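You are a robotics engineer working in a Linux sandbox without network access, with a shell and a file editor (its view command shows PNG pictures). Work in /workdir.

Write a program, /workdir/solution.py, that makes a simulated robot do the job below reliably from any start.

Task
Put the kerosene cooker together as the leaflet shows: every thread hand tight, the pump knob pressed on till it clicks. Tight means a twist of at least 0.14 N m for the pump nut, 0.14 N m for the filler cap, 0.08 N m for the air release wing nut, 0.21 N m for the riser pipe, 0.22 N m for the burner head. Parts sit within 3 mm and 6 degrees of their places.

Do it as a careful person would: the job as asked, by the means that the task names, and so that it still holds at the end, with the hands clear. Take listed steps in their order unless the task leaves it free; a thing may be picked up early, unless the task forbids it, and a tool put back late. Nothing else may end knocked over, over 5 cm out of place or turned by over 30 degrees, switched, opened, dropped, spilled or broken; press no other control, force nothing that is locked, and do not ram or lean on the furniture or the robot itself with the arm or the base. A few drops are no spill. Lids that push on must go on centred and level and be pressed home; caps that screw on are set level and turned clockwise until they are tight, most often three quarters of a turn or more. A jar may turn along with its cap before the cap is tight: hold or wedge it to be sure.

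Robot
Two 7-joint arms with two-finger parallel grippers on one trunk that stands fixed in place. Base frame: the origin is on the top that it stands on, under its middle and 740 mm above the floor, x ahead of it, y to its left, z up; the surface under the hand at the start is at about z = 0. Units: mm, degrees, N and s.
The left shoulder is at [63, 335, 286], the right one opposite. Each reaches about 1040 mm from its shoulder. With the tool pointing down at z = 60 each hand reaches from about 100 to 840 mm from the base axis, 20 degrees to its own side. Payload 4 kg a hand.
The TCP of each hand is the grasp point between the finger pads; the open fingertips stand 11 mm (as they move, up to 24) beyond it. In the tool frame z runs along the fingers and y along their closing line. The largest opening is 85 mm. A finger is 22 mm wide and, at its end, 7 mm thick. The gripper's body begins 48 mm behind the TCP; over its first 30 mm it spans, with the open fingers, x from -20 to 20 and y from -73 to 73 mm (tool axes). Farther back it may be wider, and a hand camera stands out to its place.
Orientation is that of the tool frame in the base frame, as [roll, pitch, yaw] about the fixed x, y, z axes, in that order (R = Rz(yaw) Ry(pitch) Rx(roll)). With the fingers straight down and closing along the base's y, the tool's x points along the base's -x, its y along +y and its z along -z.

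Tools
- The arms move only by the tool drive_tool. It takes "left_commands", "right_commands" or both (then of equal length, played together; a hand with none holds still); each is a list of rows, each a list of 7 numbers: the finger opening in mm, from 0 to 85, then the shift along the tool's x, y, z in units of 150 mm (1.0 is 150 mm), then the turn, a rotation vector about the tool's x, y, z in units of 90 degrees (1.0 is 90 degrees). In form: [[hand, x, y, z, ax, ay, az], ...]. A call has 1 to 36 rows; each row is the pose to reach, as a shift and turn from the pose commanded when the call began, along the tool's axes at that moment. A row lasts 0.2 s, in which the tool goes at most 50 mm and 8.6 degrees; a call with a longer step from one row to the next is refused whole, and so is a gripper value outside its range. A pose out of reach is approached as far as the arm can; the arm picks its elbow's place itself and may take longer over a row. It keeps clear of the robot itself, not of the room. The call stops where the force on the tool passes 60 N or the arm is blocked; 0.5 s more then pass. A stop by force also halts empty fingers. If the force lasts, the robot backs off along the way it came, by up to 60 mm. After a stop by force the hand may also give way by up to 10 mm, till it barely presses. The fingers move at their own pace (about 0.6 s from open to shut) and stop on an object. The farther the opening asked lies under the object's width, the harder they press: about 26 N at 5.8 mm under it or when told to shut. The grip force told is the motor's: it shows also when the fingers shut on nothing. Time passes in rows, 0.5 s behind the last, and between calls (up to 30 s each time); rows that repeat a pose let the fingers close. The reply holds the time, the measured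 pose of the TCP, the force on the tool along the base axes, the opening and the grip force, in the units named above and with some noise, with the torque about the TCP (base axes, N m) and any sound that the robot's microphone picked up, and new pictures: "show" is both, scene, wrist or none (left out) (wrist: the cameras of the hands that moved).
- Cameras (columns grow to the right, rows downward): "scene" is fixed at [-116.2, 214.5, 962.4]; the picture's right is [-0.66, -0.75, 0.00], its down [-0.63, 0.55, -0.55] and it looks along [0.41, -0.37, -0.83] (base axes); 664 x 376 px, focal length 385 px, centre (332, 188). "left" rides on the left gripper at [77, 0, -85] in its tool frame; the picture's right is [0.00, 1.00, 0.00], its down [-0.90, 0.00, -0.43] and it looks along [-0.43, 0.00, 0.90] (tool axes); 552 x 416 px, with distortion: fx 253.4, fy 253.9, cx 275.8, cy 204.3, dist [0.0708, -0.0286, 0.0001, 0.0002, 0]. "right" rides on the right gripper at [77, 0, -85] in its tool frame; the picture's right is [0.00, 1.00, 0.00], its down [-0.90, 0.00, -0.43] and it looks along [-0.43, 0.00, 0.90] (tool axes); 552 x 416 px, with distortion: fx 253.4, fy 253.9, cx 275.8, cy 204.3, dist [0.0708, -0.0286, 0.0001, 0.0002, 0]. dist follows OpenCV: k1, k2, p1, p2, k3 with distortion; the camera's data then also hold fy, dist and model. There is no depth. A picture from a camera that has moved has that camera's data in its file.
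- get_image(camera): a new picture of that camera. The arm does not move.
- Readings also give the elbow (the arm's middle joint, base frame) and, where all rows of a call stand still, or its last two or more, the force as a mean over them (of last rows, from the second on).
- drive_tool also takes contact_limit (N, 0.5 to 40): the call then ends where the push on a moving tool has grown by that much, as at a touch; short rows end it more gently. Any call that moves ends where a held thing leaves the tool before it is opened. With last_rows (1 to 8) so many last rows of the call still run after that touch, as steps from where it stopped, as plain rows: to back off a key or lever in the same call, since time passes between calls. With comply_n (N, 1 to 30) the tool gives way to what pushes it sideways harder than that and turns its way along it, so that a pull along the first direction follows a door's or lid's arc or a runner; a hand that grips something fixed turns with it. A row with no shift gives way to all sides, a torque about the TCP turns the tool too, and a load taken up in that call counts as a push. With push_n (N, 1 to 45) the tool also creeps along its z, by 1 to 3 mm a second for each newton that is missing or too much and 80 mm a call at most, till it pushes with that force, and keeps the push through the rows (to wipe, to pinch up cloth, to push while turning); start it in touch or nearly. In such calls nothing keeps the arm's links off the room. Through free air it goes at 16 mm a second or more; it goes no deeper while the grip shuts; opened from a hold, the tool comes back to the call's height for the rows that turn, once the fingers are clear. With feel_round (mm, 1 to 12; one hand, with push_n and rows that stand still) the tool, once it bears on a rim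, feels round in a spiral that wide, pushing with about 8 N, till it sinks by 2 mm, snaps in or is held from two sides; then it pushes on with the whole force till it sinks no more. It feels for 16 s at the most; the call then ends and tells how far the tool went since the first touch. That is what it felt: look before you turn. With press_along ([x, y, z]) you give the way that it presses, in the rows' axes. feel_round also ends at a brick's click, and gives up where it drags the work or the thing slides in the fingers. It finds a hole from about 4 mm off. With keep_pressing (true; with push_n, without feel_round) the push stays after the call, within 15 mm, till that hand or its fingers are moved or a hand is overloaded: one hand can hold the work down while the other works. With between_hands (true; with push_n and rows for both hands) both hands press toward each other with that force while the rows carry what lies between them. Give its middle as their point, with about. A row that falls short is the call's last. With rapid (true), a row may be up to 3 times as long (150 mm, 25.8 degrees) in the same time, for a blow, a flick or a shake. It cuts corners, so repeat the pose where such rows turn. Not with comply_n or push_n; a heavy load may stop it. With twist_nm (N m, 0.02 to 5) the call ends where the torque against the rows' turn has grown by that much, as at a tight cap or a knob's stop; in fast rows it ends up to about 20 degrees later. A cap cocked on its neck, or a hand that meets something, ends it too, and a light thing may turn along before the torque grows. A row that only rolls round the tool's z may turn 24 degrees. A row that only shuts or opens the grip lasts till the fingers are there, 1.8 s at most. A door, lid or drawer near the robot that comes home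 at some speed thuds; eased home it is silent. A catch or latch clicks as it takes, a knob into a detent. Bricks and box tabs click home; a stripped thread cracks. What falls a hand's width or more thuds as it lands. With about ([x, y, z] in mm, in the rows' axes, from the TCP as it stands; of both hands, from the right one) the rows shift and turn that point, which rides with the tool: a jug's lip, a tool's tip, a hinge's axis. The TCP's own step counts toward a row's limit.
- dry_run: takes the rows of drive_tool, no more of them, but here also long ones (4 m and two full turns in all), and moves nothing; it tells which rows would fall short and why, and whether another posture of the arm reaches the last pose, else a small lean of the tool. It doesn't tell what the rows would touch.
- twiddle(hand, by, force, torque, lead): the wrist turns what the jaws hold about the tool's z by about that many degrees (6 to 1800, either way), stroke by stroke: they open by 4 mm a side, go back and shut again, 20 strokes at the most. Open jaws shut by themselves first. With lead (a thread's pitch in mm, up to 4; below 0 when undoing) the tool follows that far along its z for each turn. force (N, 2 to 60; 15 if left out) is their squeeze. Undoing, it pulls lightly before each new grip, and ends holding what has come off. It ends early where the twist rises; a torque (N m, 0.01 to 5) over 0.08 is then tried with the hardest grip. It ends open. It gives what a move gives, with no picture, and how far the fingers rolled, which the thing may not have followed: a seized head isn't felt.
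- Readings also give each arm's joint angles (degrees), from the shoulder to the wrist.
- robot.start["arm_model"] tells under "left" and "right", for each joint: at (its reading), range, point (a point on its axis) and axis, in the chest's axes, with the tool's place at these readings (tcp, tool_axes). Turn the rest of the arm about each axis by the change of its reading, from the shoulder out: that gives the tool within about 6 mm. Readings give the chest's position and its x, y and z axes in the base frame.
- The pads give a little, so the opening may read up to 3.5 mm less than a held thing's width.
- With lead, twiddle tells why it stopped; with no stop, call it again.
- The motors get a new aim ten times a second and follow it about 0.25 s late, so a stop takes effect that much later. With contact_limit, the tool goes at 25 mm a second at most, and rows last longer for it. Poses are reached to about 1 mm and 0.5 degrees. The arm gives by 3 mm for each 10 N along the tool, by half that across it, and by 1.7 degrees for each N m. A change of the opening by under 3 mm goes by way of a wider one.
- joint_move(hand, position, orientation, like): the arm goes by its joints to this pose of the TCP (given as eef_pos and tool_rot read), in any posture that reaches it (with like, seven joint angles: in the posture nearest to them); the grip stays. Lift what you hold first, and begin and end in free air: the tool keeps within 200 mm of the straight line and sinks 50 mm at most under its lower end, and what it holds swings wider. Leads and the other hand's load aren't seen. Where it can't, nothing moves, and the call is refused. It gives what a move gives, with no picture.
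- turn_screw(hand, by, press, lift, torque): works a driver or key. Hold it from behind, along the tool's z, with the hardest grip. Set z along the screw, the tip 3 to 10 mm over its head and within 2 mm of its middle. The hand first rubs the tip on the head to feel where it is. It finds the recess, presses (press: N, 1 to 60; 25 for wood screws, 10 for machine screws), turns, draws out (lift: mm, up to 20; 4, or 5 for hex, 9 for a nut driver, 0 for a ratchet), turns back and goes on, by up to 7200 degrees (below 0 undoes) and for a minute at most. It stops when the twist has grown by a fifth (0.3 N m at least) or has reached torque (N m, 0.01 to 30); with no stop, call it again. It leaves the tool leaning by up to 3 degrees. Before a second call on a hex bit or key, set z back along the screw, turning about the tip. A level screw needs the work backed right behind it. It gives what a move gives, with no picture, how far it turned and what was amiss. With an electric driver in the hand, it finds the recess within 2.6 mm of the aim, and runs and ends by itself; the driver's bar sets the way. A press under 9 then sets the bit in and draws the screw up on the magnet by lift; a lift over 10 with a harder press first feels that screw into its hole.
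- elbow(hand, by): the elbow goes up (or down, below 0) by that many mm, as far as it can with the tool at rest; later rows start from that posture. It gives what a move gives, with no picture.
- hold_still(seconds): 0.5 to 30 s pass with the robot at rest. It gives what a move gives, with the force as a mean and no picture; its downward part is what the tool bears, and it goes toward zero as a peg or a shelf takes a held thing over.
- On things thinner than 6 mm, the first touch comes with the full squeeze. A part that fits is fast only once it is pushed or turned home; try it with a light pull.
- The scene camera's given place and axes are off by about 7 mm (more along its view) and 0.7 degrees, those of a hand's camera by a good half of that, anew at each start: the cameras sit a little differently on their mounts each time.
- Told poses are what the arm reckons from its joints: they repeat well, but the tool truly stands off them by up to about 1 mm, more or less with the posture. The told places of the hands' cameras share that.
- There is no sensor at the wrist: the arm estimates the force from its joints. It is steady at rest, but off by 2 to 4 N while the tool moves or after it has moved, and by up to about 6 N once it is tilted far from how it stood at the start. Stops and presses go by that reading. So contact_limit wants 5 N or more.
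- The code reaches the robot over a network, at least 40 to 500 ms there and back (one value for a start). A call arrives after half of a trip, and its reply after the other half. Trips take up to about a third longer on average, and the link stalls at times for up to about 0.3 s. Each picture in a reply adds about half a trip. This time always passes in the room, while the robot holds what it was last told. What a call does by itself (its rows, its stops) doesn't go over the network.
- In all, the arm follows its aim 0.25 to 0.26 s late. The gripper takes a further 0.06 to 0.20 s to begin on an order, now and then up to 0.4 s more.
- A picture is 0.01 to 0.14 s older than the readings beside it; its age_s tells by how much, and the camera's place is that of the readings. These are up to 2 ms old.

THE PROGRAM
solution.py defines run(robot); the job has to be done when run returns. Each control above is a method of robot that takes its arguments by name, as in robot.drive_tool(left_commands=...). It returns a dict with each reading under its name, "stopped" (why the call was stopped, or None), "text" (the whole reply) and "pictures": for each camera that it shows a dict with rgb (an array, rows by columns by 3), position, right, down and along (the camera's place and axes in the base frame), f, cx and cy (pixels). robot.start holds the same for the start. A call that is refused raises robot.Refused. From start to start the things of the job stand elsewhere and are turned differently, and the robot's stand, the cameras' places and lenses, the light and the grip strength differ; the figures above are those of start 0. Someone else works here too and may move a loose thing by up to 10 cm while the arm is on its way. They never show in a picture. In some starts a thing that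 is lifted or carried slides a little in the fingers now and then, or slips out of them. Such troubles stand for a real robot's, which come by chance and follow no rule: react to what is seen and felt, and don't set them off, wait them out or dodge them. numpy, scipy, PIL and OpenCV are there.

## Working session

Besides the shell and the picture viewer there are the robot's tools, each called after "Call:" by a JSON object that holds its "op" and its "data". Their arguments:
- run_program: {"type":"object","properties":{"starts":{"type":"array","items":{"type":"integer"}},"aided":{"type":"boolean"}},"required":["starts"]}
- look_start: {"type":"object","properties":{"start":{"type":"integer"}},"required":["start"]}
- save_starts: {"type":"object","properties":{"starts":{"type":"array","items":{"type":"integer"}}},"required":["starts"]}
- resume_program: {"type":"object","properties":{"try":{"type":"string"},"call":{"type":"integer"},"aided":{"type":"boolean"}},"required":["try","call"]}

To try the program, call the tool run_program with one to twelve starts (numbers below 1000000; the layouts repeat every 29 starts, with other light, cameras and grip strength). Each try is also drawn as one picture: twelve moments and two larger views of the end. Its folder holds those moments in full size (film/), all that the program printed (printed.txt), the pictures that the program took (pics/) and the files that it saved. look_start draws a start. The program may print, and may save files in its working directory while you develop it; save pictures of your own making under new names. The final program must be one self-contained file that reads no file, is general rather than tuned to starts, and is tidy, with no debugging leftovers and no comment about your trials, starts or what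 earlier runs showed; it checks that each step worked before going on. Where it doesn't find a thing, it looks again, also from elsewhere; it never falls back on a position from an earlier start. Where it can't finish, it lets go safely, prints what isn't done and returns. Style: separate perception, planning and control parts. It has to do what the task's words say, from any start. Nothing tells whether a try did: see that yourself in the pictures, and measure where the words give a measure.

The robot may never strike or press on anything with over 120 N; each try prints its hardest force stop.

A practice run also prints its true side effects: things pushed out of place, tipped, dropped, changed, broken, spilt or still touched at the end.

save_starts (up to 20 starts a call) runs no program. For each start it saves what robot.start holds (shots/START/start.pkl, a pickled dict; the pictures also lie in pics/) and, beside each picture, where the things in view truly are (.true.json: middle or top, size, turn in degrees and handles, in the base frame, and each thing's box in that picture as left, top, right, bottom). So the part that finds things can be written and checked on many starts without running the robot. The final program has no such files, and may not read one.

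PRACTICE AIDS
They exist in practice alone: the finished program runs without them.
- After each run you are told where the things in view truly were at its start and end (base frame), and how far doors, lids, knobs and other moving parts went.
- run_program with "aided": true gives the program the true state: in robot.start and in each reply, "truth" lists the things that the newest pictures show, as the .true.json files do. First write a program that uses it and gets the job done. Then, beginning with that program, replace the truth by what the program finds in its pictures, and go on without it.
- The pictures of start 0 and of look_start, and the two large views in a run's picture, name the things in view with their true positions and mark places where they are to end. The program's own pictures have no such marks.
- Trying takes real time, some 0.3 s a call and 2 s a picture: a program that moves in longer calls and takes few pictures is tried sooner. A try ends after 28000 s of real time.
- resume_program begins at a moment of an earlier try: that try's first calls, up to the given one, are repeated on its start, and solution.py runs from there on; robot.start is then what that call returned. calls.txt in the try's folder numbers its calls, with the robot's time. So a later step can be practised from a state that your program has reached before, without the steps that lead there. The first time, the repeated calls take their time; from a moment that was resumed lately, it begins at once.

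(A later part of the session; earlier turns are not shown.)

View /workdir/tmp/m1.png

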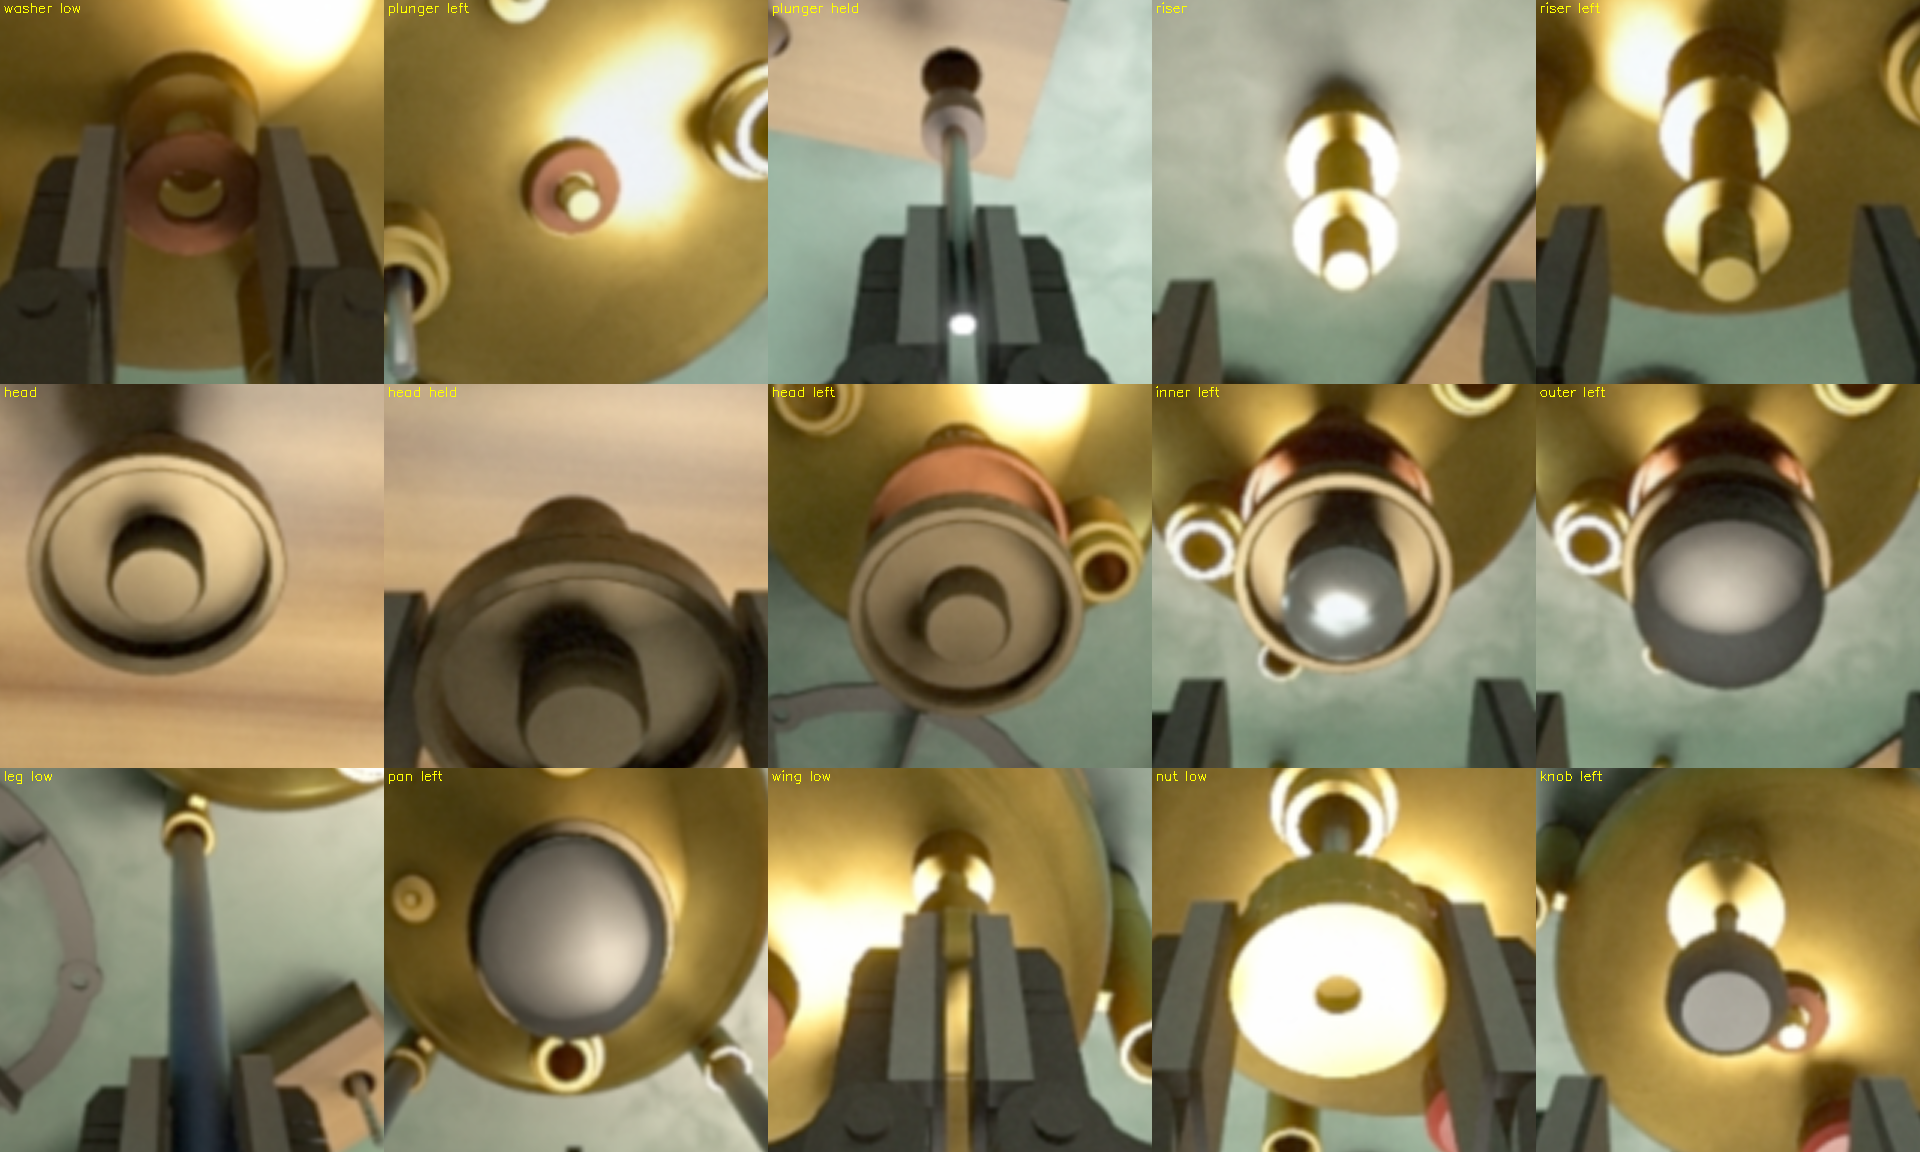

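```bash
cd /workdir; ls; wc -l src/*.py *.py; cat src/a_head.py src/b_shapes.py src/c_hand.py
```

```text
base1.py
cam.py
dev.py
e1.py
e10.py
e2.py
e3.py
e4.py
e5.py
e6.py
e7.py
e8.py
e9.py
f1.py
f2.py
mont.py
pics
pre.py
runs
shots
solution.py
src
start0
t1.py
t2.py
t3.py
t4.py
t5.py
t6.py
t7.py
t8.py
tab.py
tankdims.py
tmp
    78 src/a_head.py
   135 src/b_shapes.py
    42 src/base0.py
    22 src/c_hand.py
    31 src/c_shapes0.py
   179 src/d_view.py
    17 src/e_calib.py
    45 src/f_kin.py
    66 src/h_arm0.py
    38 base1.py
    27 cam.py
    42 dev.py
    15 e1.py
   151 e10.py
    40 e2.py
    49 e3.py
    20 e4.py
    14 e5.py
   126 e6.py
    21 e7.py
   124 e8.py
    39 e9.py
    26 f1.py
    15 f2.py
    15 mont.py
     2 pre.py
   724 solution.py
    19 t1.py
    10 t2.py
    26 t3.py
    18 t4.py
    20 t5.py
    13 t6.py
    19 t7.py
    11 t8.py
    18 tab.py
    11 tankdims.py
  2268 total
"""Assemble the kerosene cooker of the leaflet with a two-armed robot."""
import itertools
import math
from dataclasses import dataclass, field

import cv2
import numpy as np
from scipy import ndimage
from scipy.spatial import ConvexHull
from scipy.spatial.transform import Rotation

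# =============================================================================
# Geometry (mm and degrees; a pose is a 4 x 4 matrix)
# =============================================================================

X, Y, Z = np.eye(3)


def unit(v):
    v = np.asarray(v, float)
    return v / np.maximum(np.linalg.norm(v, axis=-1, keepdims=True), 1e-9)


def pose_of(position=(0, 0, 0), axes=np.eye(3)):
    pose = np.eye(4)
    pose[:3, :3], pose[:3, 3] = axes, position
    return pose


def shift(x=0.0, y=0.0, z=0.0):
    return pose_of((x, y, z))


def turn(axis, degrees=1.0):
    return pose_of(axes=Rotation.from_rotvec(np.multiply(axis, math.radians(degrees))).as_matrix())


def inverse(pose):
    return pose_of(-pose[:3, :3].T @ pose[:3, 3], pose[:3, :3].T)


def carry(pose, points):
    return np.asarray(points, float) @ pose[:3, :3].T + pose[:3, 3]


def nudge(six):
    """The pose for a shift and a rotation vector."""
    return shift(*six[:3]) @ turn(six[3:])


def rotation_vector(pose):
    return Rotation.from_matrix(pose[:3, :3]).as_rotvec(degrees=True)


def angle_between(a, b):
    return math.degrees(math.acos(np.clip(unit(a) @ unit(b), -1, 1)))


def tilt_of(pose):
    return angle_between(pose[:3, 2], Z)


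def heading(v):
    return math.degrees(math.atan2(v[1], v[0]))


def bearing(degrees):
    return np.array([math.cos(math.radians(degrees)), math.sin(math.radians(degrees)), 0.0])


def wrapped(degrees, period=360.0):
    return (degrees + period / 2) % period - period / 2


def flat_distance(a, b):
    return math.hypot(a[0] - b[0], a[1] - b[1])


class Lathe:
    """A solid of revolution about an upright axis; its outline (radius, height) runs anticlockwise."""

    def __init__(self, outline, at=(0, 0)):
        self.at = np.array([*at, 0.0])
        self.a = np.array(outline, float)
        self.b = np.roll(self.a, -1, axis=0)
        self.normal = unit((self.b - self.a)[:, ::-1] * [1, -1])
        self.faces = np.flatnonzero(self.a[:, 0] + self.b[:, 0] > 0)

    def _points(self, radius, angle, height):
        return np.stack(np.broadcast_arrays(radius * np.cos(angle), radius * np.sin(angle), height), -1)

    def edges(self, eye, spacing):
        """Points, tangents and outward directions of the creases and outlines that may show from the eye."""
        eye = eye - self.at
        away, facing = max(math.hypot(eye[0], eye[1]), 1e-6), math.atan2(eye[1], eye[0])
        found = []
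        for k in self.faces:
            (r, z), n, before = self.a[k], self.normal[k], self.normal[k - 1]
            if r > 0:
                count = max(8, int(2 * math.pi * r / spacing))
                angle = np.arange(count) * 2 * math.pi / count
                sight = np.c_[away * np.cos(angle - facing) - r, np.full(count, eye[2] - z)]
                front, front_before = sight @ n > 0, sight @ before > 0
                angle = angle[front | front_before if n @ before < 0.87 else front != front_before]
                out = unit(n + before)
                found.append((self._points(r, angle, z), self._points(1, angle + math.pi / 2, 0),
                              self._points(out[0], angle, out[1])))
            if n[0] > 0.05:
                cosine = (n[0] * r - n[1] * (eye[2] - z)) / (n[0] * away)
                if abs(cosine) < 1:
                    run = self.b[k] - self.a[k]
                    count = max(1, round(math.hypot(*run) / spacing))
                    along = np.tile(self.a[k] + np.outer((np.arange(count) + 0.5) / count, run), (2, 1))
                    angle = facing + np.repeat([-1, 1], count) * math.acos(cosine)
                    found.append((self._points(along[:, 0], angle, along[:, 1]),
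                                  self._points(run[0], angle, run[1]), self._points(n[0], angle, n[1])))
        points, tangents, outward = map(np.concatenate, zip(*found))
        return points + self.at, unit(tangents), outward

    def skin(self, spacing):
        """Points spread evenly over the surface, with their normals."""
        found = []
        for k in self.faces:
            run = self.b[k] - self.a[k]
            rings = max(1, round(math.hypot(*run) / spacing))
            for r, z in self.a[k] + np.outer((np.arange(rings) + 0.5) / rings, run):
                count = max(3, int(2 * math.pi * r / spacing))
                angle = np.arange(count) * 2 * math.pi / count
                found.append((self._points(r, angle, z), self._points(self.normal[k, 0], angle, self.normal[k, 1])))
        points, normals = map(np.concatenate, zip(*found))
        return points + self.at, normals

    def hides(self, points, eye):
        """Which of the points lie behind this solid."""
        p, d = points - self.at, eye - points
        qa, qb, qc = [v[:, None] for v in ((d[:, :2] ** 2).sum(1), (p[:, :2] * d[:, :2]).sum(1), (p[:, :2] ** 2).sum(1))]
        (r0, z0), (r1, z1) = self.a[self.faces].T, self.b[self.faces].T
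        pz, dz, flat = p[:, 2:], d[:, 2:], z0 == z1
        with np.errstate(all="ignore"):
            t = (z0[flat] - pz) / dz
            radius = np.sqrt(qa * t * t + 2 * qb * t + qc)
            hit = ((t > 0) & (t < 1) & ((radius - r0[flat]) * (radius - r1[flat]) <= 0)).any(1)
            r0, z0, r1, z1 = r0[~flat], z0[~flat], r1[~flat], z1[~flat]
            slope = (r1 - r0) / (z1 - z0)
            u, v = r0 + slope * (pz - z0), slope * dz
            a, b, c = qa - v * v, qb - u * v, qc - u * u
            root = np.sqrt(b * b - a * c)
            for t in ((-b - root) / a, (-b + root) / a):
                z = pz + t * dz
                hit |= ((t > 0) & (t < 1) & ((z - z0) * (z - z1) <= 0)).any(1)
        return hit


class Plate:
    """A convex outline (x, z), anticlockwise, drawn out along y from `near` to `far` and then placed."""

    def __init__(self, outline, near, far, place=np.eye(4)):
        outline = np.array(outline, float)
        n = len(outline)
        self.corners = carry(place, [(x, y, z) for y in (near, far) for x, z in outline])
        side = unit((np.roll(outline, -1, axis=0) - outline)[:, ::-1] * [1, -1])
        self.normals = np.array([(x, 0, z) for x, z in side] + [-Y, Y]) @ place[:3, :3].T
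        self.offsets = (self.normals @ self.corners.T).max(1)
        self.lines = [line for k in range(n) for line in (
            (k, (k + 1) % n, k, n), (n + k, n + (k + 1) % n, k, n + 1), (k, n + k, k, (k - 1) % n))]

    def edges(self, eye, spacing):
        front = self.normals @ eye > self.offsets
        found = []
        for i, j, f, g in self.lines:
            if front[f] != front[g] or front[f] and self.normals[f] @ self.normals[g] < 0.6:
                run = self.corners[j] - self.corners[i]
                count = max(1, round(np.linalg.norm(run) / spacing))
                found.append((self.corners[i] + np.outer((np.arange(count) + 0.5) / count, run),
                              np.tile(unit(run), (count, 1)), np.tile(unit(self.normals[f] + self.normals[g]), (count, 1))))
        return tuple(map(np.concatenate, zip(*found))) if found else (np.zeros((0, 3)),) * 3

    def skin(self, spacing):
        found = []
        for normal, offset in zip(self.normals, self.offsets):
            corners = self.corners[self.corners @ normal > offset - 1e-6]
            u = unit(corners[1] - corners[0])
            basis = np.array([u, np.cross(normal, u)])
            low, high = (corners @ basis.T).min(0), (corners @ basis.T).max(0)
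            counts = np.maximum(1, np.round((high - low) / spacing)).astype(int)
            cells = (np.array(list(np.ndindex(*counts))) + 0.5) / counts
            points = (low + cells * (high - low)) @ basis + offset * normal
            points = points[(points @ self.normals.T < self.offsets + 1e-6).all(1)]
            found.append((points, np.tile(normal, (len(points), 1))))
        return tuple(map(np.concatenate, zip(*found)))

    def hides(self, points, eye):
        rate = (eye - points) @ self.normals.T
        t = (self.offsets - points @ self.normals.T) / np.where(np.abs(rate) < 1e-9, 1e-9, rate)
        enter = np.where(rate <= -1e-9, t, 0).max(1)
        return np.maximum(enter, 0) < np.minimum(np.where(rate > -1e-9, t, 1).min(1), 1)


def rectangle(x0, x1, z0, z1):
    return [(x0, z0), (x1, z0), (x1, z1), (x0, z1)]


def hidden(points, eye, bodies):
    """Which points lie behind any of the bodies, each given as (solids, pose)."""
    behind = np.zeros(len(points), bool)
    for solids, pose in bodies:
        back = inverse(pose)
        local, local_eye = carry(back, points), carry(back, eye)
        for solid in solids:
            behind[~behind] = solid.hides(local[~behind], local_eye)
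    return behind


def fingertip(width):
    """How far the fingertips stand beyond the tool's centre at an opening."""
    return 24.2 - 57.15 + math.sqrt(57.15 ** 2 - (width / 2 - 5) ** 2)


def both_sides(outline, depth):
    return [Plate(outline, -depth, depth, turn(Z, side)) for side in (90, -90)]


def pads(width):
    tip = fingertip(width)
    return both_sides(rectangle(width / 2 + 0.15, width / 2 + 6.8, tip - 37.1, tip), 10.85)


def fingers(width):
    """The fingers, their links and the palm, in the tool's frame."""
    y, tip, wide = width / 2, fingertip(width), 62 + width / 8
    return (both_sides([(y, tip - 38), (y + 14, tip - 38), (y + 12, tip - 14), (y + 7, tip), (y, tip)], 11)
            + both_sides([(5, -78), (wide, -78), (wide, -62), (y + 31, tip - 46), (y + 13, tip - 35), (y + 1, tip - 38)], 20)
            + [Plate(rectangle(-20, 20, -78, -48), -38, 38)])
```

```bash
cd /workdir; cat src/c_shapes0.py src/d_view.py src/e_calib.py
```

```text
def post(outline, at=(0, 0)):
    """A solid of revolution that is closed on its axis."""
    return Lathe([(0, outline[0][1]), *outline, (0, outline[-1][1])], at)

TANK = [post([(70, 10), (80, 14), (84, 20), (85, 28), (85, 50), (83.5, 57), (79, 63), (70, 68), (50, 73), (25, 76), (1, 77)]),
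        post([(14.4, 50), (14.4, 103), (10.5, 103), (10.5, 113), (7.6, 113), (7.6, 52)], (54, 0)),
        post([(15.6, 50), (15.6, 85), (11.6, 85), (11.6, 95), (8.8, 95), (8.8, 52)], (-54, 0)),
        post([(13, 50), (13, 85.4), (4, 85.4), (4, 93.7)]),
        post([(7.5, 50), (7.5, 85.1), (3, 85.1), (3, 92.4)], (0, -56)),
        *(post([(9.5, 0), (9.5, 75), (7.6, 75), (6, 73), (6, 20)], 97 * bearing(45 + 90 * k)[:2]) for k in range(4))]
SH = {
 'washer': [Lathe(rectangle(5, 12.4, 0, 3))],
 'plunger': [post([(7.3, 0), (7.3, 10), (3, 10), (3, 78), (1.8, 80)])],
 'wing': [post([(6.5, 0), (6.5, 12)]), Plate(rectangle(-13, 13, 12, 28), -2, 2)],
 'filler': [Lathe([(0, 10), (12, 10), (12, 0), (17.5, 0), (17.5, 14.5), (14, 17), (0, 17)])],
 'nut': [Lathe([(3.3, 10), (11, 10), (11, 0), (16, 0), (16, 15), (3.3, 15)])],
 'knob': [post([(7.5, 0), (7.5, 9), (13, 12.5), (13, 20), (8, 25)])],
 'riser': [post([(13.7, 0), (13.7, 15), (6.5, 15), (6.5, 46), (10.5, 47), (10.5, 51), (4.5, 51), (4.5, 63)])],
 'dish': [Lathe([(5, 0), (26, 0), (26, 13), (24, 13), (24, 2), (5, 2)])],
 'head': [post([(11, 0), (11, 14)]), post([(22, 31), (25, 34), (25, 44), (22, 44), (22, 39), (9.4, 39), (9.4, 52)])],
 'inner': [Lathe([(0, 18), (10.5, 18), (10.5, 0), (13.5, 0), (13.5, 19), (8, 20.5), (0, 21)])],
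 'outer': [Lathe([(0, 25), (18, 25), (18, 0), (21, 0), (21, 26), (12, 28.3), (0, 29)])],
 'leg': [post([(6, 0), (6, 185), (3.5, 185), (3.5, 193), (1, 199)])],
 'pan': [Lathe(rectangle(88, 105, 0, 3)), *(Lathe(rectangle(4, 11, 0, 4), 97 * bearing(45 + 90 * k)[:2]) for k in range(4)),
         *(Plate([(88, 3), (105, 3), (105, 22), (44, 22), (44, 12)], -2, 2, turn(Z, 90 * k)) for k in range(4))],
}
NAMES = dict(washer='fibre washer', plunger='pump plunger', wing='air release wing nut', filler='filler cap', nut='pump nut', knob='pump knob', riser='riser pipe', dish='priming dish', head='burner head', inner='inner burner cap', outer='outer burner cap', leg='cooker leg', pan='pan support', tank='cooker tank')
DOWN = turn(Y, 180)
def hand_at(p, cam_bearing): return shift(*p) @ turn(Z, cam_bearing + 180) @ DOWN


class Lens:
    """Where a camera sits on what carries it."""

    def __init__(self, mount):
        self.mount = mount


def camera_pose(picture):
    axes = np.array([picture["right"], picture["down"], picture["along"]]).T
    return pose_of(picture["position"], Rotation.from_matrix(axes).as_matrix())


class View:
    """A picture, with the pose of the tool that carried the camera and the opening of its fingers."""

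    def __init__(self, picture, lens, tool=np.eye(4), width=None):
        self.lens, self.tool, self.width = lens, tool, width
        self.focal = np.array([picture["f"], picture.get("fy", picture["f"])])
        self.centre = np.array([picture["cx"], picture["cy"]]) - 0.5
        self.radial = np.array(picture.get("dist", (0, 0)))[:2]
        self.rgb = cv2.GaussianBlur(np.asarray(picture["rgb"], np.float32), (0, 0), 0.6)
        self.open = np.zeros(self.rgb.shape[:2], np.uint8)
        self.open[3:-3, 3:-3] = 255
        self._flow = {}

    @property
    def pose(self):
        return self.tool @ self.lens.mount

    @property
    def eye(self):
        return self.pose[:3, 3]

    def project(self, points):
        local = carry(inverse(self.pose), points)
        xy = np.clip(local[..., :2] / np.maximum(local[..., 2:], 1e-3), -4, 4)
        r2 = np.minimum((xy ** 2).sum(-1, keepdims=True), 2.2)
        return xy * (1 + self.radial[0] * r2 + self.radial[1] * r2 ** 2) * self.focal + self.centre

    def rays(self, pixels):
        bent = (np.asarray(pixels, float) - self.centre) / self.focal
        xy = bent
        for _ in range(5):
            r2 = (xy ** 2).sum(-1, keepdims=True)
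            xy = bent / (1 + self.radial[0] * r2 + self.radial[1] * r2 ** 2)
        return unit(np.concatenate([xy, np.ones_like(xy[..., :1])], -1)) @ self.pose[:3, :3].T

    def on_plane(self, pixels, height):
        rays = self.rays(pixels)
        return self.eye + rays * (height - self.eye[2]) / np.minimum(rays[..., 2:], -1e-3)

    def shows(self, pixels):
        return sample(self.open, pixels) > 250

    def silhouette(self, clouds, margin):
        """A mask over the convex hulls of some sets of points."""
        mask = np.zeros_like(self.open)
        for cloud in clouds:
            hull = cv2.convexHull(np.round(self.project(cloud) * 8).astype(np.int32))
            cv2.fillConvexPoly(mask, hull, 255, shift=3)
        return cv2.dilate(mask, disc(margin)) > 0

    def mask_fingers(self):
        self.open[self.silhouette([carry(self.tool, plate.corners) for plate in fingers(self.width)], 2)] = 0
        return self

    def flow(self, blur):
        """The strength of edges with twice their direction, as two channels, blurred."""
        if blur not in self._flow:
            gx, gy = (cv2.Sobel(self.rgb, cv2.CV_32F, *d, scale=0.25) for d in ((1, 0), (0, 1)))
            tensor = np.dstack([(gx * gx - gy * gy).sum(2), 2 * (gx * gy).sum(2)])
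            tensor /= (self.rgb.mean(2, keepdims=True) + 40) ** 2
            tensor /= np.linalg.norm(tensor, axis=2, keepdims=True) + 0.12 ** 2
            self._flow[blur] = cv2.GaussianBlur(tensor * (self.open[..., None] > 0), (0, 0), blur)
        return self._flow[blur]


def disc(radius):
    return cv2.getStructuringElement(cv2.MORPH_ELLIPSE, (2 * radius + 1,) * 2)


def sample(image, pixels):
    """The image at an array of pixel positions, interpolated."""
    flat = np.asarray(pixels, np.float32).reshape(-1, 2)
    count = len(flat)
    grid = np.zeros((count // 512 + 1, 512, 2), np.float32)
    grid.reshape(-1, 2)[:count] = flat
    values = cv2.remap(image, grid, None, cv2.INTER_LINEAR).reshape(-1, *image.shape[2:])[:count]
    return values.reshape(np.shape(pixels)[:-1] + image.shape[2:])


def contour(view, solids, pose, others=(), spacing=2.5):
    """The visible edge points of a body (in its own frame), with their pixels and normals in the picture."""
    eye = carry(inverse(pose), view.eye)
    step = spacing * np.linalg.norm(eye) / view.focal[0]
    points, tangents, outward = map(np.concatenate, zip(*(solid.edges(eye, step) for solid in solids)))
    pixels = view.project(carry(pose, points))
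    keep = view.shows(pixels)
    keep[keep] = ~hidden(carry(pose, points + 0.25 * outward)[keep], view.eye, [(solids, pose), *others])
    points, pixels = points[keep], pixels[keep]
    along = unit(view.project(carry(pose, points + 0.1 * tangents[keep])) - pixels)
    return points, pixels, along[:, ::-1] * [1, -1]


def edge_match(view, solids, pose, trials, blur=1.0, spacing=2.5):
    """How well a body's edges meet the picture's at each of some poses near the given one: (sums, count)."""
    points, _, normals = contour(view, solids, pose, (), spacing)
    wanted = np.c_[normals[:, 0] ** 2 - normals[:, 1] ** 2, 2 * normals.prod(1)]
    moved = points @ trials[:, :3, :3].transpose(0, 2, 1) + trials[:, None, :3, 3]
    return (sample(view.flow(blur), view.project(moved)) * wanted).sum((1, 2)), len(points)


def shifted(pose, offsets):
    poses = np.tile(pose, (len(offsets), 1, 1))
    poses[:, :3, 3] += offsets
    return poses


def lattice(*axes):
    return np.stack(np.meshgrid(*axes, indexing="ij"), -1).reshape(-1, len(axes))


def span(reach, step):
    return np.arange(-int(reach / step), int(reach / step) + 1) * float(step)


def nearest_edges(view, pixels, normals, sigma):
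    """For each pixel: how far along its normal the likeliest edge lies, and how clear it is (0 to 1)."""
    steps = span(math.ceil(2.5 * sigma) + 1, 0.5)
    line = pixels[:, None] + steps[:, None] * normals[:, None]
    along = (normals[:, ::-1] * [1, -1])[:, None]
    profile = sum(sample(view.rgb, line + k * along) for k in (-1, 0, 1)) / 3
    slope = np.linalg.norm(profile[:, 2:] - profile[:, :-2], axis=-1) / (profile[:, 1:-1].mean(-1) + 40)
    before, here, after = slope[:, :-2], slope[:, 1:-1], slope[:, 2:]
    clarity = here ** 2 / (here ** 2 + 0.06 ** 2) * ((here >= before) & (here > after)) * view.shows(line[:, 2:-2])
    best = np.argmax(clarity * here ** 0.25 * np.exp(-0.5 * (steps[2:-2] / sigma) ** 2), axis=1)
    pick = np.arange(len(pixels)), best
    fine = (before[pick] - after[pick]) / np.minimum(before[pick] - 2 * here[pick] + after[pick], -1e-9) / 2
    return steps[2:-2][best] + 0.5 * np.clip(fine, -0.5, 0.5), clarity[pick]


@dataclass
class Fit:
    values: np.ndarray
    support: float      # the share of the model's edges that the pictures confirm
    count: int
    spread: np.ndarray  # the standard error of each value


def fit_edges(scene, start, slack, sigmas=(3, 2, 1.2, 0.8, 0.8), spacing=2.5):
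    """Adjust some values until the edges of bodies meet those in the pictures.

    scene(values) lists (view, solids, their pose, bodies in front); slack tells how far
    each value is expected to be from its start."""
    start, slack = np.array(start, float), np.array(slack, float)
    values, info = start.copy(), np.diag(slack ** -2.0)
    miss = clarity = np.zeros(0)
    for sigma in sigmas:
        found = []
        for view, solids, pose, others in scene(values):
            points, pixels, normals = contour(view, solids, pose, others, spacing)
            offset, clear = nearest_edges(view, pixels, normals, sigma)
            found.append((points, normals, (pixels * normals).sum(1) + offset, clear))

        def misses(trial):
            return np.concatenate([(view.project(carry(pose, points)) * normals).sum(1) - goal
                                   for (view, _, pose, _), (points, normals, goal, _) in zip(scene(trial), found)])

        clarity, miss = np.concatenate([f[3] for f in found]), misses(values)
        jacobian = np.array([(misses(values + 0.01 * e) - miss) / 0.01 for e in np.eye(len(values))]).T
        for _ in range(4):
            weight = clarity / (1 + (miss / (0.6 * sigma)) ** 2) ** 2
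            info = jacobian.T @ (weight[:, None] * jacobian) + np.diag(slack ** -2.0)
            step = -np.linalg.solve(info, jacobian.T @ (weight * miss) + (values - start) / slack ** 2)
            values, miss = values + step, miss + jacobian @ step
    support = float(np.mean(clarity * np.exp(-0.5 * (miss / 0.8) ** 2))) if len(miss) else 0.0
    return Fit(values, support, len(miss), np.sqrt(np.diag(np.linalg.inv(info))))


def remounted(view, change, pose):
    """Where a body would have to be for the view to show it as a camera moved by `change` does."""
    return view.pose @ inverse(change) @ inverse(view.pose) @ pose


def calibrate_on_pads(views):
    """Correct the mount of a hand's camera from pictures of its own finger pads."""
    lens, offsets = views[0].lens, lattice(*[span(14, 1.5)] * 3)
    match = sum(edge_match(view, pads(view.width), view.tool, shifted(view.tool, -offsets @ view.tool[:3, :3].T), spacing=6)[0]
                for view in views)
    lens.mount = shift(*offsets[np.argmax(match)]) @ lens.mount
    fit = fit_edges(lambda v: [(view, pads(view.width), remounted(view, nudge(v), view.tool), ()) for view in views],
                    np.zeros(6), [2, 2, 2, 0.3, 0.3, 0.3], (3, 2, 1.5, 1, 0.8, 0.8))
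    lens.mount = lens.mount @ nudge(fit.values)
    return fit
```

```bash
cd /workdir; cat src/f_kin.py src/h_arm0.py; cat pre.py dev.py f2.py mont.py
```

```text
class Linkage:
    """The kinematics of one arm: a shoulder, an elbow and a wrist, with the elbow kept on top."""

    MARGINS = np.array([5, 5, 5, 5, 8, 4, 8])

    def __init__(self, model, chest):
        points, axes = np.array(model["point"]) + chest, unit(model["axis"])
        tool = pose_of(np.array(model["tcp"]) + chest, Rotation.from_matrix(np.array(model["tool_axes"]).T).as_matrix())
        self.shoulder = np.array([*points[0, :2], points[1, 2]])
        self.upper, self.fore = np.linalg.norm(points[3] - points[1]), np.linalg.norm(points[5] - points[3])
        self.hand = np.linalg.norm(tool[:3, 3] - points[5])
        self.low, self.high = np.array(model["range"]).T + np.outer([1, -1], self.MARGINS)
        self.signs, reached = np.zeros(7), np.eye(4)
        for k, (axis, angle) in enumerate(zip(axes, model["at"])):
            own = Y if k % 2 else Z
            self.signs[k] = np.sign(axis @ reached[:3, :3] @ own)
            reached = reached @ turn(own, self.signs[k] * angle)
        self.flange = reached[:3, :3].T @ tool[:3, :3]

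    def solve(self, pose):
        """The joint angles for a pose of the tool, or None."""
        reach = pose[:3, 3] - self.hand * pose[:3, 2] - self.shoulder
        span, out = np.linalg.norm(reach), math.hypot(reach[0], reach[1])
        bend = (span ** 2 - self.upper ** 2 - self.fore ** 2) / (2 * self.upper * self.fore)
        if abs(bend) > 0.97 or out < 90:
            return None
        bend, swing = math.acos(bend), math.atan2(reach[1], reach[0])
        lean = math.atan2(out, reach[2]) - math.atan2(self.fore * math.sin(bend), self.upper + self.fore * math.cos(bend))
        (c, s), (cp, sp) = (math.cos(swing), math.sin(swing)), (math.cos(lean + bend), math.sin(lean + bend))
        rest = np.array([[c * cp, s * cp, -sp], [-s, c, 0], [c * sp, s * sp, cp]]) @ pose[:3, :3] @ self.flange.T
        side = 1 if rest[0, 2] > -0.3 * abs(rest[1, 2]) else -1
        joints = self.signs * np.degrees([
            swing, lean, 0, bend, math.atan2(side * rest[1, 2], side * rest[0, 2]),
            side * math.acos(np.clip(rest[2, 2], -1, 1)), math.atan2(side * rest[2, 1], -side * rest[2, 0])])
        return joints if (joints >= self.low).all() and (joints <= self.high).all() else None

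    def bones(self, joints):
        """The shoulder, elbow and wrist, and the pose of the tool."""
        reached, points = pose_of(self.shoulder), []
        for k, (angle, length) in enumerate(zip(self.signs * joints, (0, self.upper, 0, self.fore, 0, self.hand, 0))):
            reached = reached @ turn(Y if k % 2 else Z, angle) @ shift(z=length)
            points.append(reached[:3, 3])
        return np.array(points[0:5:2]), reached @ pose_of(axes=self.flange)


import pickle
LOGF = open('log.txt', 'w')
SHOTS = []
def log(*a):
    print(*a, file=LOGF, flush=True)
np.set_printoptions(precision=2, suppress=True, linewidth=200)

class Arm:
    def __init__(self, robot, side, start):
        self.robot, self.side = robot, side
        self.linkage = Linkage(start["arm_model"][side], np.array(start["chest position"]))
        self.note(start)
        self.opening = min(85.0, self.width)
        self.told_mount = inverse(self.pose) @ camera_pose(start["pictures"][side])
        self.aim = self.pose
        self.lens = Lens(self.told_mount)

    def note(self, reply):
        side = self.side
        self.reply = reply
        self.pose = pose_of(reply[side + "_eef_pos"], Rotation.from_euler("xyz", reply[side + "_tool_rot"], degrees=True).as_matrix())
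        self.joints, self.width = np.array(reply[side + "_joint angles"]), reply[side + "_width"]
        self.force, self.torque = np.array(reply[side + "_ft_force"]), np.array(reply[side + "_wrist_torque"])
        return reply

    def say(self, tag, goal=None):
        o, h = self.reply, self.side
        e = '' if goal is None else f'err {(self.pose[:3,3]-goal[:3,3])} {rotation_vector(self.pose @ inverse(goal))}'
        log(tag, o['time_s'], h[0], self.pose[:3, 3], 'hd %.0f' % heading(self.pose[:3, 0]), e, 'w', self.width, o[h + '_gripper_force'], 'F', self.force, self.torque, self.joints.round().astype(int), (o['stopped'] or '')[:60],
            {k: v for k, v in o.items() if not k.startswith(('left_', 'right_', 'chest', 'time_s', 'text', 'pictures', 'truth', 'stopped', 'arm_model', 'left joints', 'right joints'))} or '')

    def swing(self, pose):
        joints = self.linkage.solve(pose)
        self.note(self.robot.joint_move(hand=self.side, position=pose[:3, 3].tolist(), like=joints.tolist(),
                                        orientation=Rotation.from_matrix(pose[:3, :3]).as_euler("xyz", degrees=True).tolist()))
        self.aim = pose

    def drive(self, steps, **options):
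        rows = [[float(v) for v in (self.opening, *np.divide(step[:3], 150), *np.divide(step[3:], 90))] for step in steps]
        reply = self.note(self.robot.drive_tool(**{self.side + "_commands": rows}, **options))
        self.aim = self.aim @ nudge(steps[-1])
        if reply['stopped'] or any('out of reach' in k for k in reply): self.aim = self.pose
        return reply

    def step(self, six, pace=40, rest=0, **options):
        six = np.array(six, float)
        count = max(1, math.ceil(np.linalg.norm(six[:3]) / pace), math.ceil(np.linalg.norm(six[3:]) / (8 if six[:5].any() else 23)))
        return self.drive([six * k / count for k in range(1, count + 1)] + [six] * rest, **options)

    def glide(self, pose, **options):
        change = inverse(self.aim) @ pose
        return self.step([*change[:3, 3], *rotation_vector(change)], **options)

    def grip(self, opening, **options):
        self.opening = opening
        return self.drive([np.zeros(6)], **options)

    def look(self, tag=''):
        reply = self.drive([np.zeros(6)], show="wrist")
        picture = reply["pictures"][self.side]
        tool = pose_of(self.pose[:3, 3], camera_pose(picture)[:3, :3] @ self.told_mount[:3, :3].T)
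        self.truth = reply.get('truth')
        SHOTS.append(dict(tag=tag, side=self.side, picture=picture, tool=tool, width=self.width, mount=self.lens.mount, truth=self.truth))
        return View(picture, self.lens, tool, self.width)


for _f in ['src/a_head.py','src/b_shapes.py','src/c_hand.py','src/d_view.py','dev.py','tankdims.py']: exec(open(_f).read())
np.set_printoptions(precision=2,suppress=True,linewidth=150)
import glob,json,pickle,sys,time,os
from mont import mont
def L(f):
    j=json.load(open(f[:-4]+'.json')); j['rgb']=cv2.imread(f)[:,:,::-1].copy(); return j
def draw(view, bodies, centre=None, half=None, z=3, g=0.75, others=(), mask=False, text=None):
    im=(255*(np.clip(view.rgb[:,:,::-1],0,255)/255.)**g).astype(np.uint8)
    if mask: im[view.open==0,2]+=60
    if centre is None: u0=np.zeros(2); size=(im.shape[1]*z,im.shape[0]*z)
    else: u0=view.project(np.array(centre,float))-half; size=(2*half*z,2*half*z)
    im=cv2.warpAffine(im,np.array([[z,0,-u0[0]*z],[0,z,-u0[1]*z]],float),(int(size[0]),int(size[1])),flags=cv2.INTER_CUBIC)
    for solids,pose in bodies:
        _,px,_=contour(view,solids,pose,others)
        for p in (px-u0)*z: cv2.circle(im,(int(p[0]*16),int(p[1]*16)),12 if z>1.5 else 6,(255,0,255),-1,cv2.LINE_AA,4)
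    if text: cv2.putText(im,text,(3,12),0,0.45,(0,255,255),1)
    return im
def fit_dims(scene, D, slack, sigmas=(3,2,2,1.5,1.2,1,.8,.8,.8), spacing=2.0, quiet=()):
    """scene(dict)-> list of (view,solids,pose,others); slack: dict of free keys"""
    keys=list(slack); x0=np.array([D[k] for k in keys],float); s=np.array([slack[k] for k in keys],float); x=x0+1e-3*np.random.RandomState(0).rand(len(keys))
    def ev(x,steps=None):
        out=[];st=[]
        for i,(view,solids,pose,others) in enumerate(scene({**D,**dict(zip(keys,x))})):
            eye=carry(inverse(pose),view.eye)
            step=spacing*np.linalg.norm(eye)/view.focal[0] if steps is None else steps[i]; st.append(step)
            p,t,o=map(np.concatenate,zip(*(q.edges(eye,step) for q in solids)))
            out.append((view,solids,pose,others,p,t,o,view.project(carry(pose,p))))
        return out,st
    for sg in sigmas:
        base,st=ev(x); K=[];N=[];M=[];Cl=[]
        for view,solids,pose,others,p,t,o,px in base:
            keep=view.shows(px)&~hidden(carry(pose,p+.25*o),view.eye,[(solids,pose),*others])
            n=unit(view.project(carry(pose,p+.1*t))-px)[:,::-1]*[1,-1]
            off,cl=nearest_edges(view,px[keep],n[keep],sg); K.append(keep);N.append(n[keep]);M.append(-off);Cl.append(cl)
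        miss=np.concatenate(M); cl=np.concatenate(Cl); J=[]
        for e in np.eye(len(x)):
            o2,_=ev(x+1e-7*e,st)
            J.append(np.concatenate([((b[7][k]-a[7][k])*n).sum(1)/1e-7 if len(a[7])==len(b[7]) else np.zeros(k.sum()) for a,b,k,n in zip(base,o2,K,N)]))
        J=np.array(J).T
        for _ in range(4):
            w=cl/(1+(miss/(.6*sg))**2)**2
            H=J.T@(w[:,None]*J)+np.diag(s**-2.); d=-np.linalg.solve(H,J.T@(w*miss)+(x-x0)/s**2); x=x+d; miss=miss+J@d
    print('support %.2f'%np.mean(cl*np.exp(-.5*(miss/.8)**2)), {k:round(float(v),2) for k,v in zip(keys,x) if not k.startswith('_')})
    return {**D,**dict(zip(keys,x))}
exec(open('pre.py').read()); exec(open('src/c_shapes0.py').read())
def views(run,tag):
    out=[]
    for s in pickle.load(open(f'runs/{run}/shots.pkl','rb')):
        if s['tag']==tag:
            v=View(s['picture'],Lens(s['mount']),s['tool'],s['width']).mask_fingers(); v.truth=s['truth']; out.append(v)
    return out
if __name__=='__main__':
    ims=[]
    for run,tag,c in [('013_start4','washer low',None),('009_start14','plunger left',(390,-61,90)),('009_start14','plunger held',None),('013_start4','riser',None),('013_start4','riser left',(404,19,130)),('013_start4','head',None),('013_start4','head held',None),('013_start4','head left',(404,19,175)),('013_start4','inner left',(404,19,195)),('013_start4','outer left',(404,19,200)),('013_start4','leg low',None),('013_start4','pan left',None),('009_start14','wing low',None),('009_start14','nut low',None),('009_start14','knob left',(411,-11,150))]:
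        v=views(run,tag)[-1]; k=tag.split()[0]
        if c is None:
            t=[t for t in v.truth if t['name']==NAMES[k]]; c=min((x['centre'] for x in t),key=lambda c:np.linalg.norm(c-v.tool[:3,3])) if t else carry(v.tool,[0,0,40])
        ims.append(draw(v,[],c,64,3,.65,text=tag))
    mont(ims,5,'tmp/m1.png')
import sys,cv2,numpy as np,glob
def mont(ims,cols,out,scale=1.0):
    h=max(i.shape[0] for i in ims); w=max(i.shape[1] for i in ims)
    rows=(len(ims)+cols-1)//cols
    M=np.zeros((rows*h,cols*w,3),np.uint8)
    for k,i in enumerate(ims):
        M[k//cols*h:k//cols*h+i.shape[0],k%cols*w:k%cols*w+i.shape[1]]=i
    if scale!=1: M=cv2.resize(M,None,fx=scale,fy=scale,interpolation=cv2.INTER_CUBIC if scale>1 else cv2.INTER_AREA)
    cv2.imwrite(out,M)
def load(f,g=0.8):
    im=cv2.imread(f); im=(255*(im/255.)**g).astype(np.uint8)
    cv2.putText(im,f.split('/')[-1][:-4],(3,12),0,0.45,(0,255,255),1); return im
if __name__=='__main__':
    out,cols,scale=sys.argv[1],int(sys.argv[2]),float(sys.argv[3])
    mont([load(f) for f in sys.argv[4:]],cols,out,scale)
```

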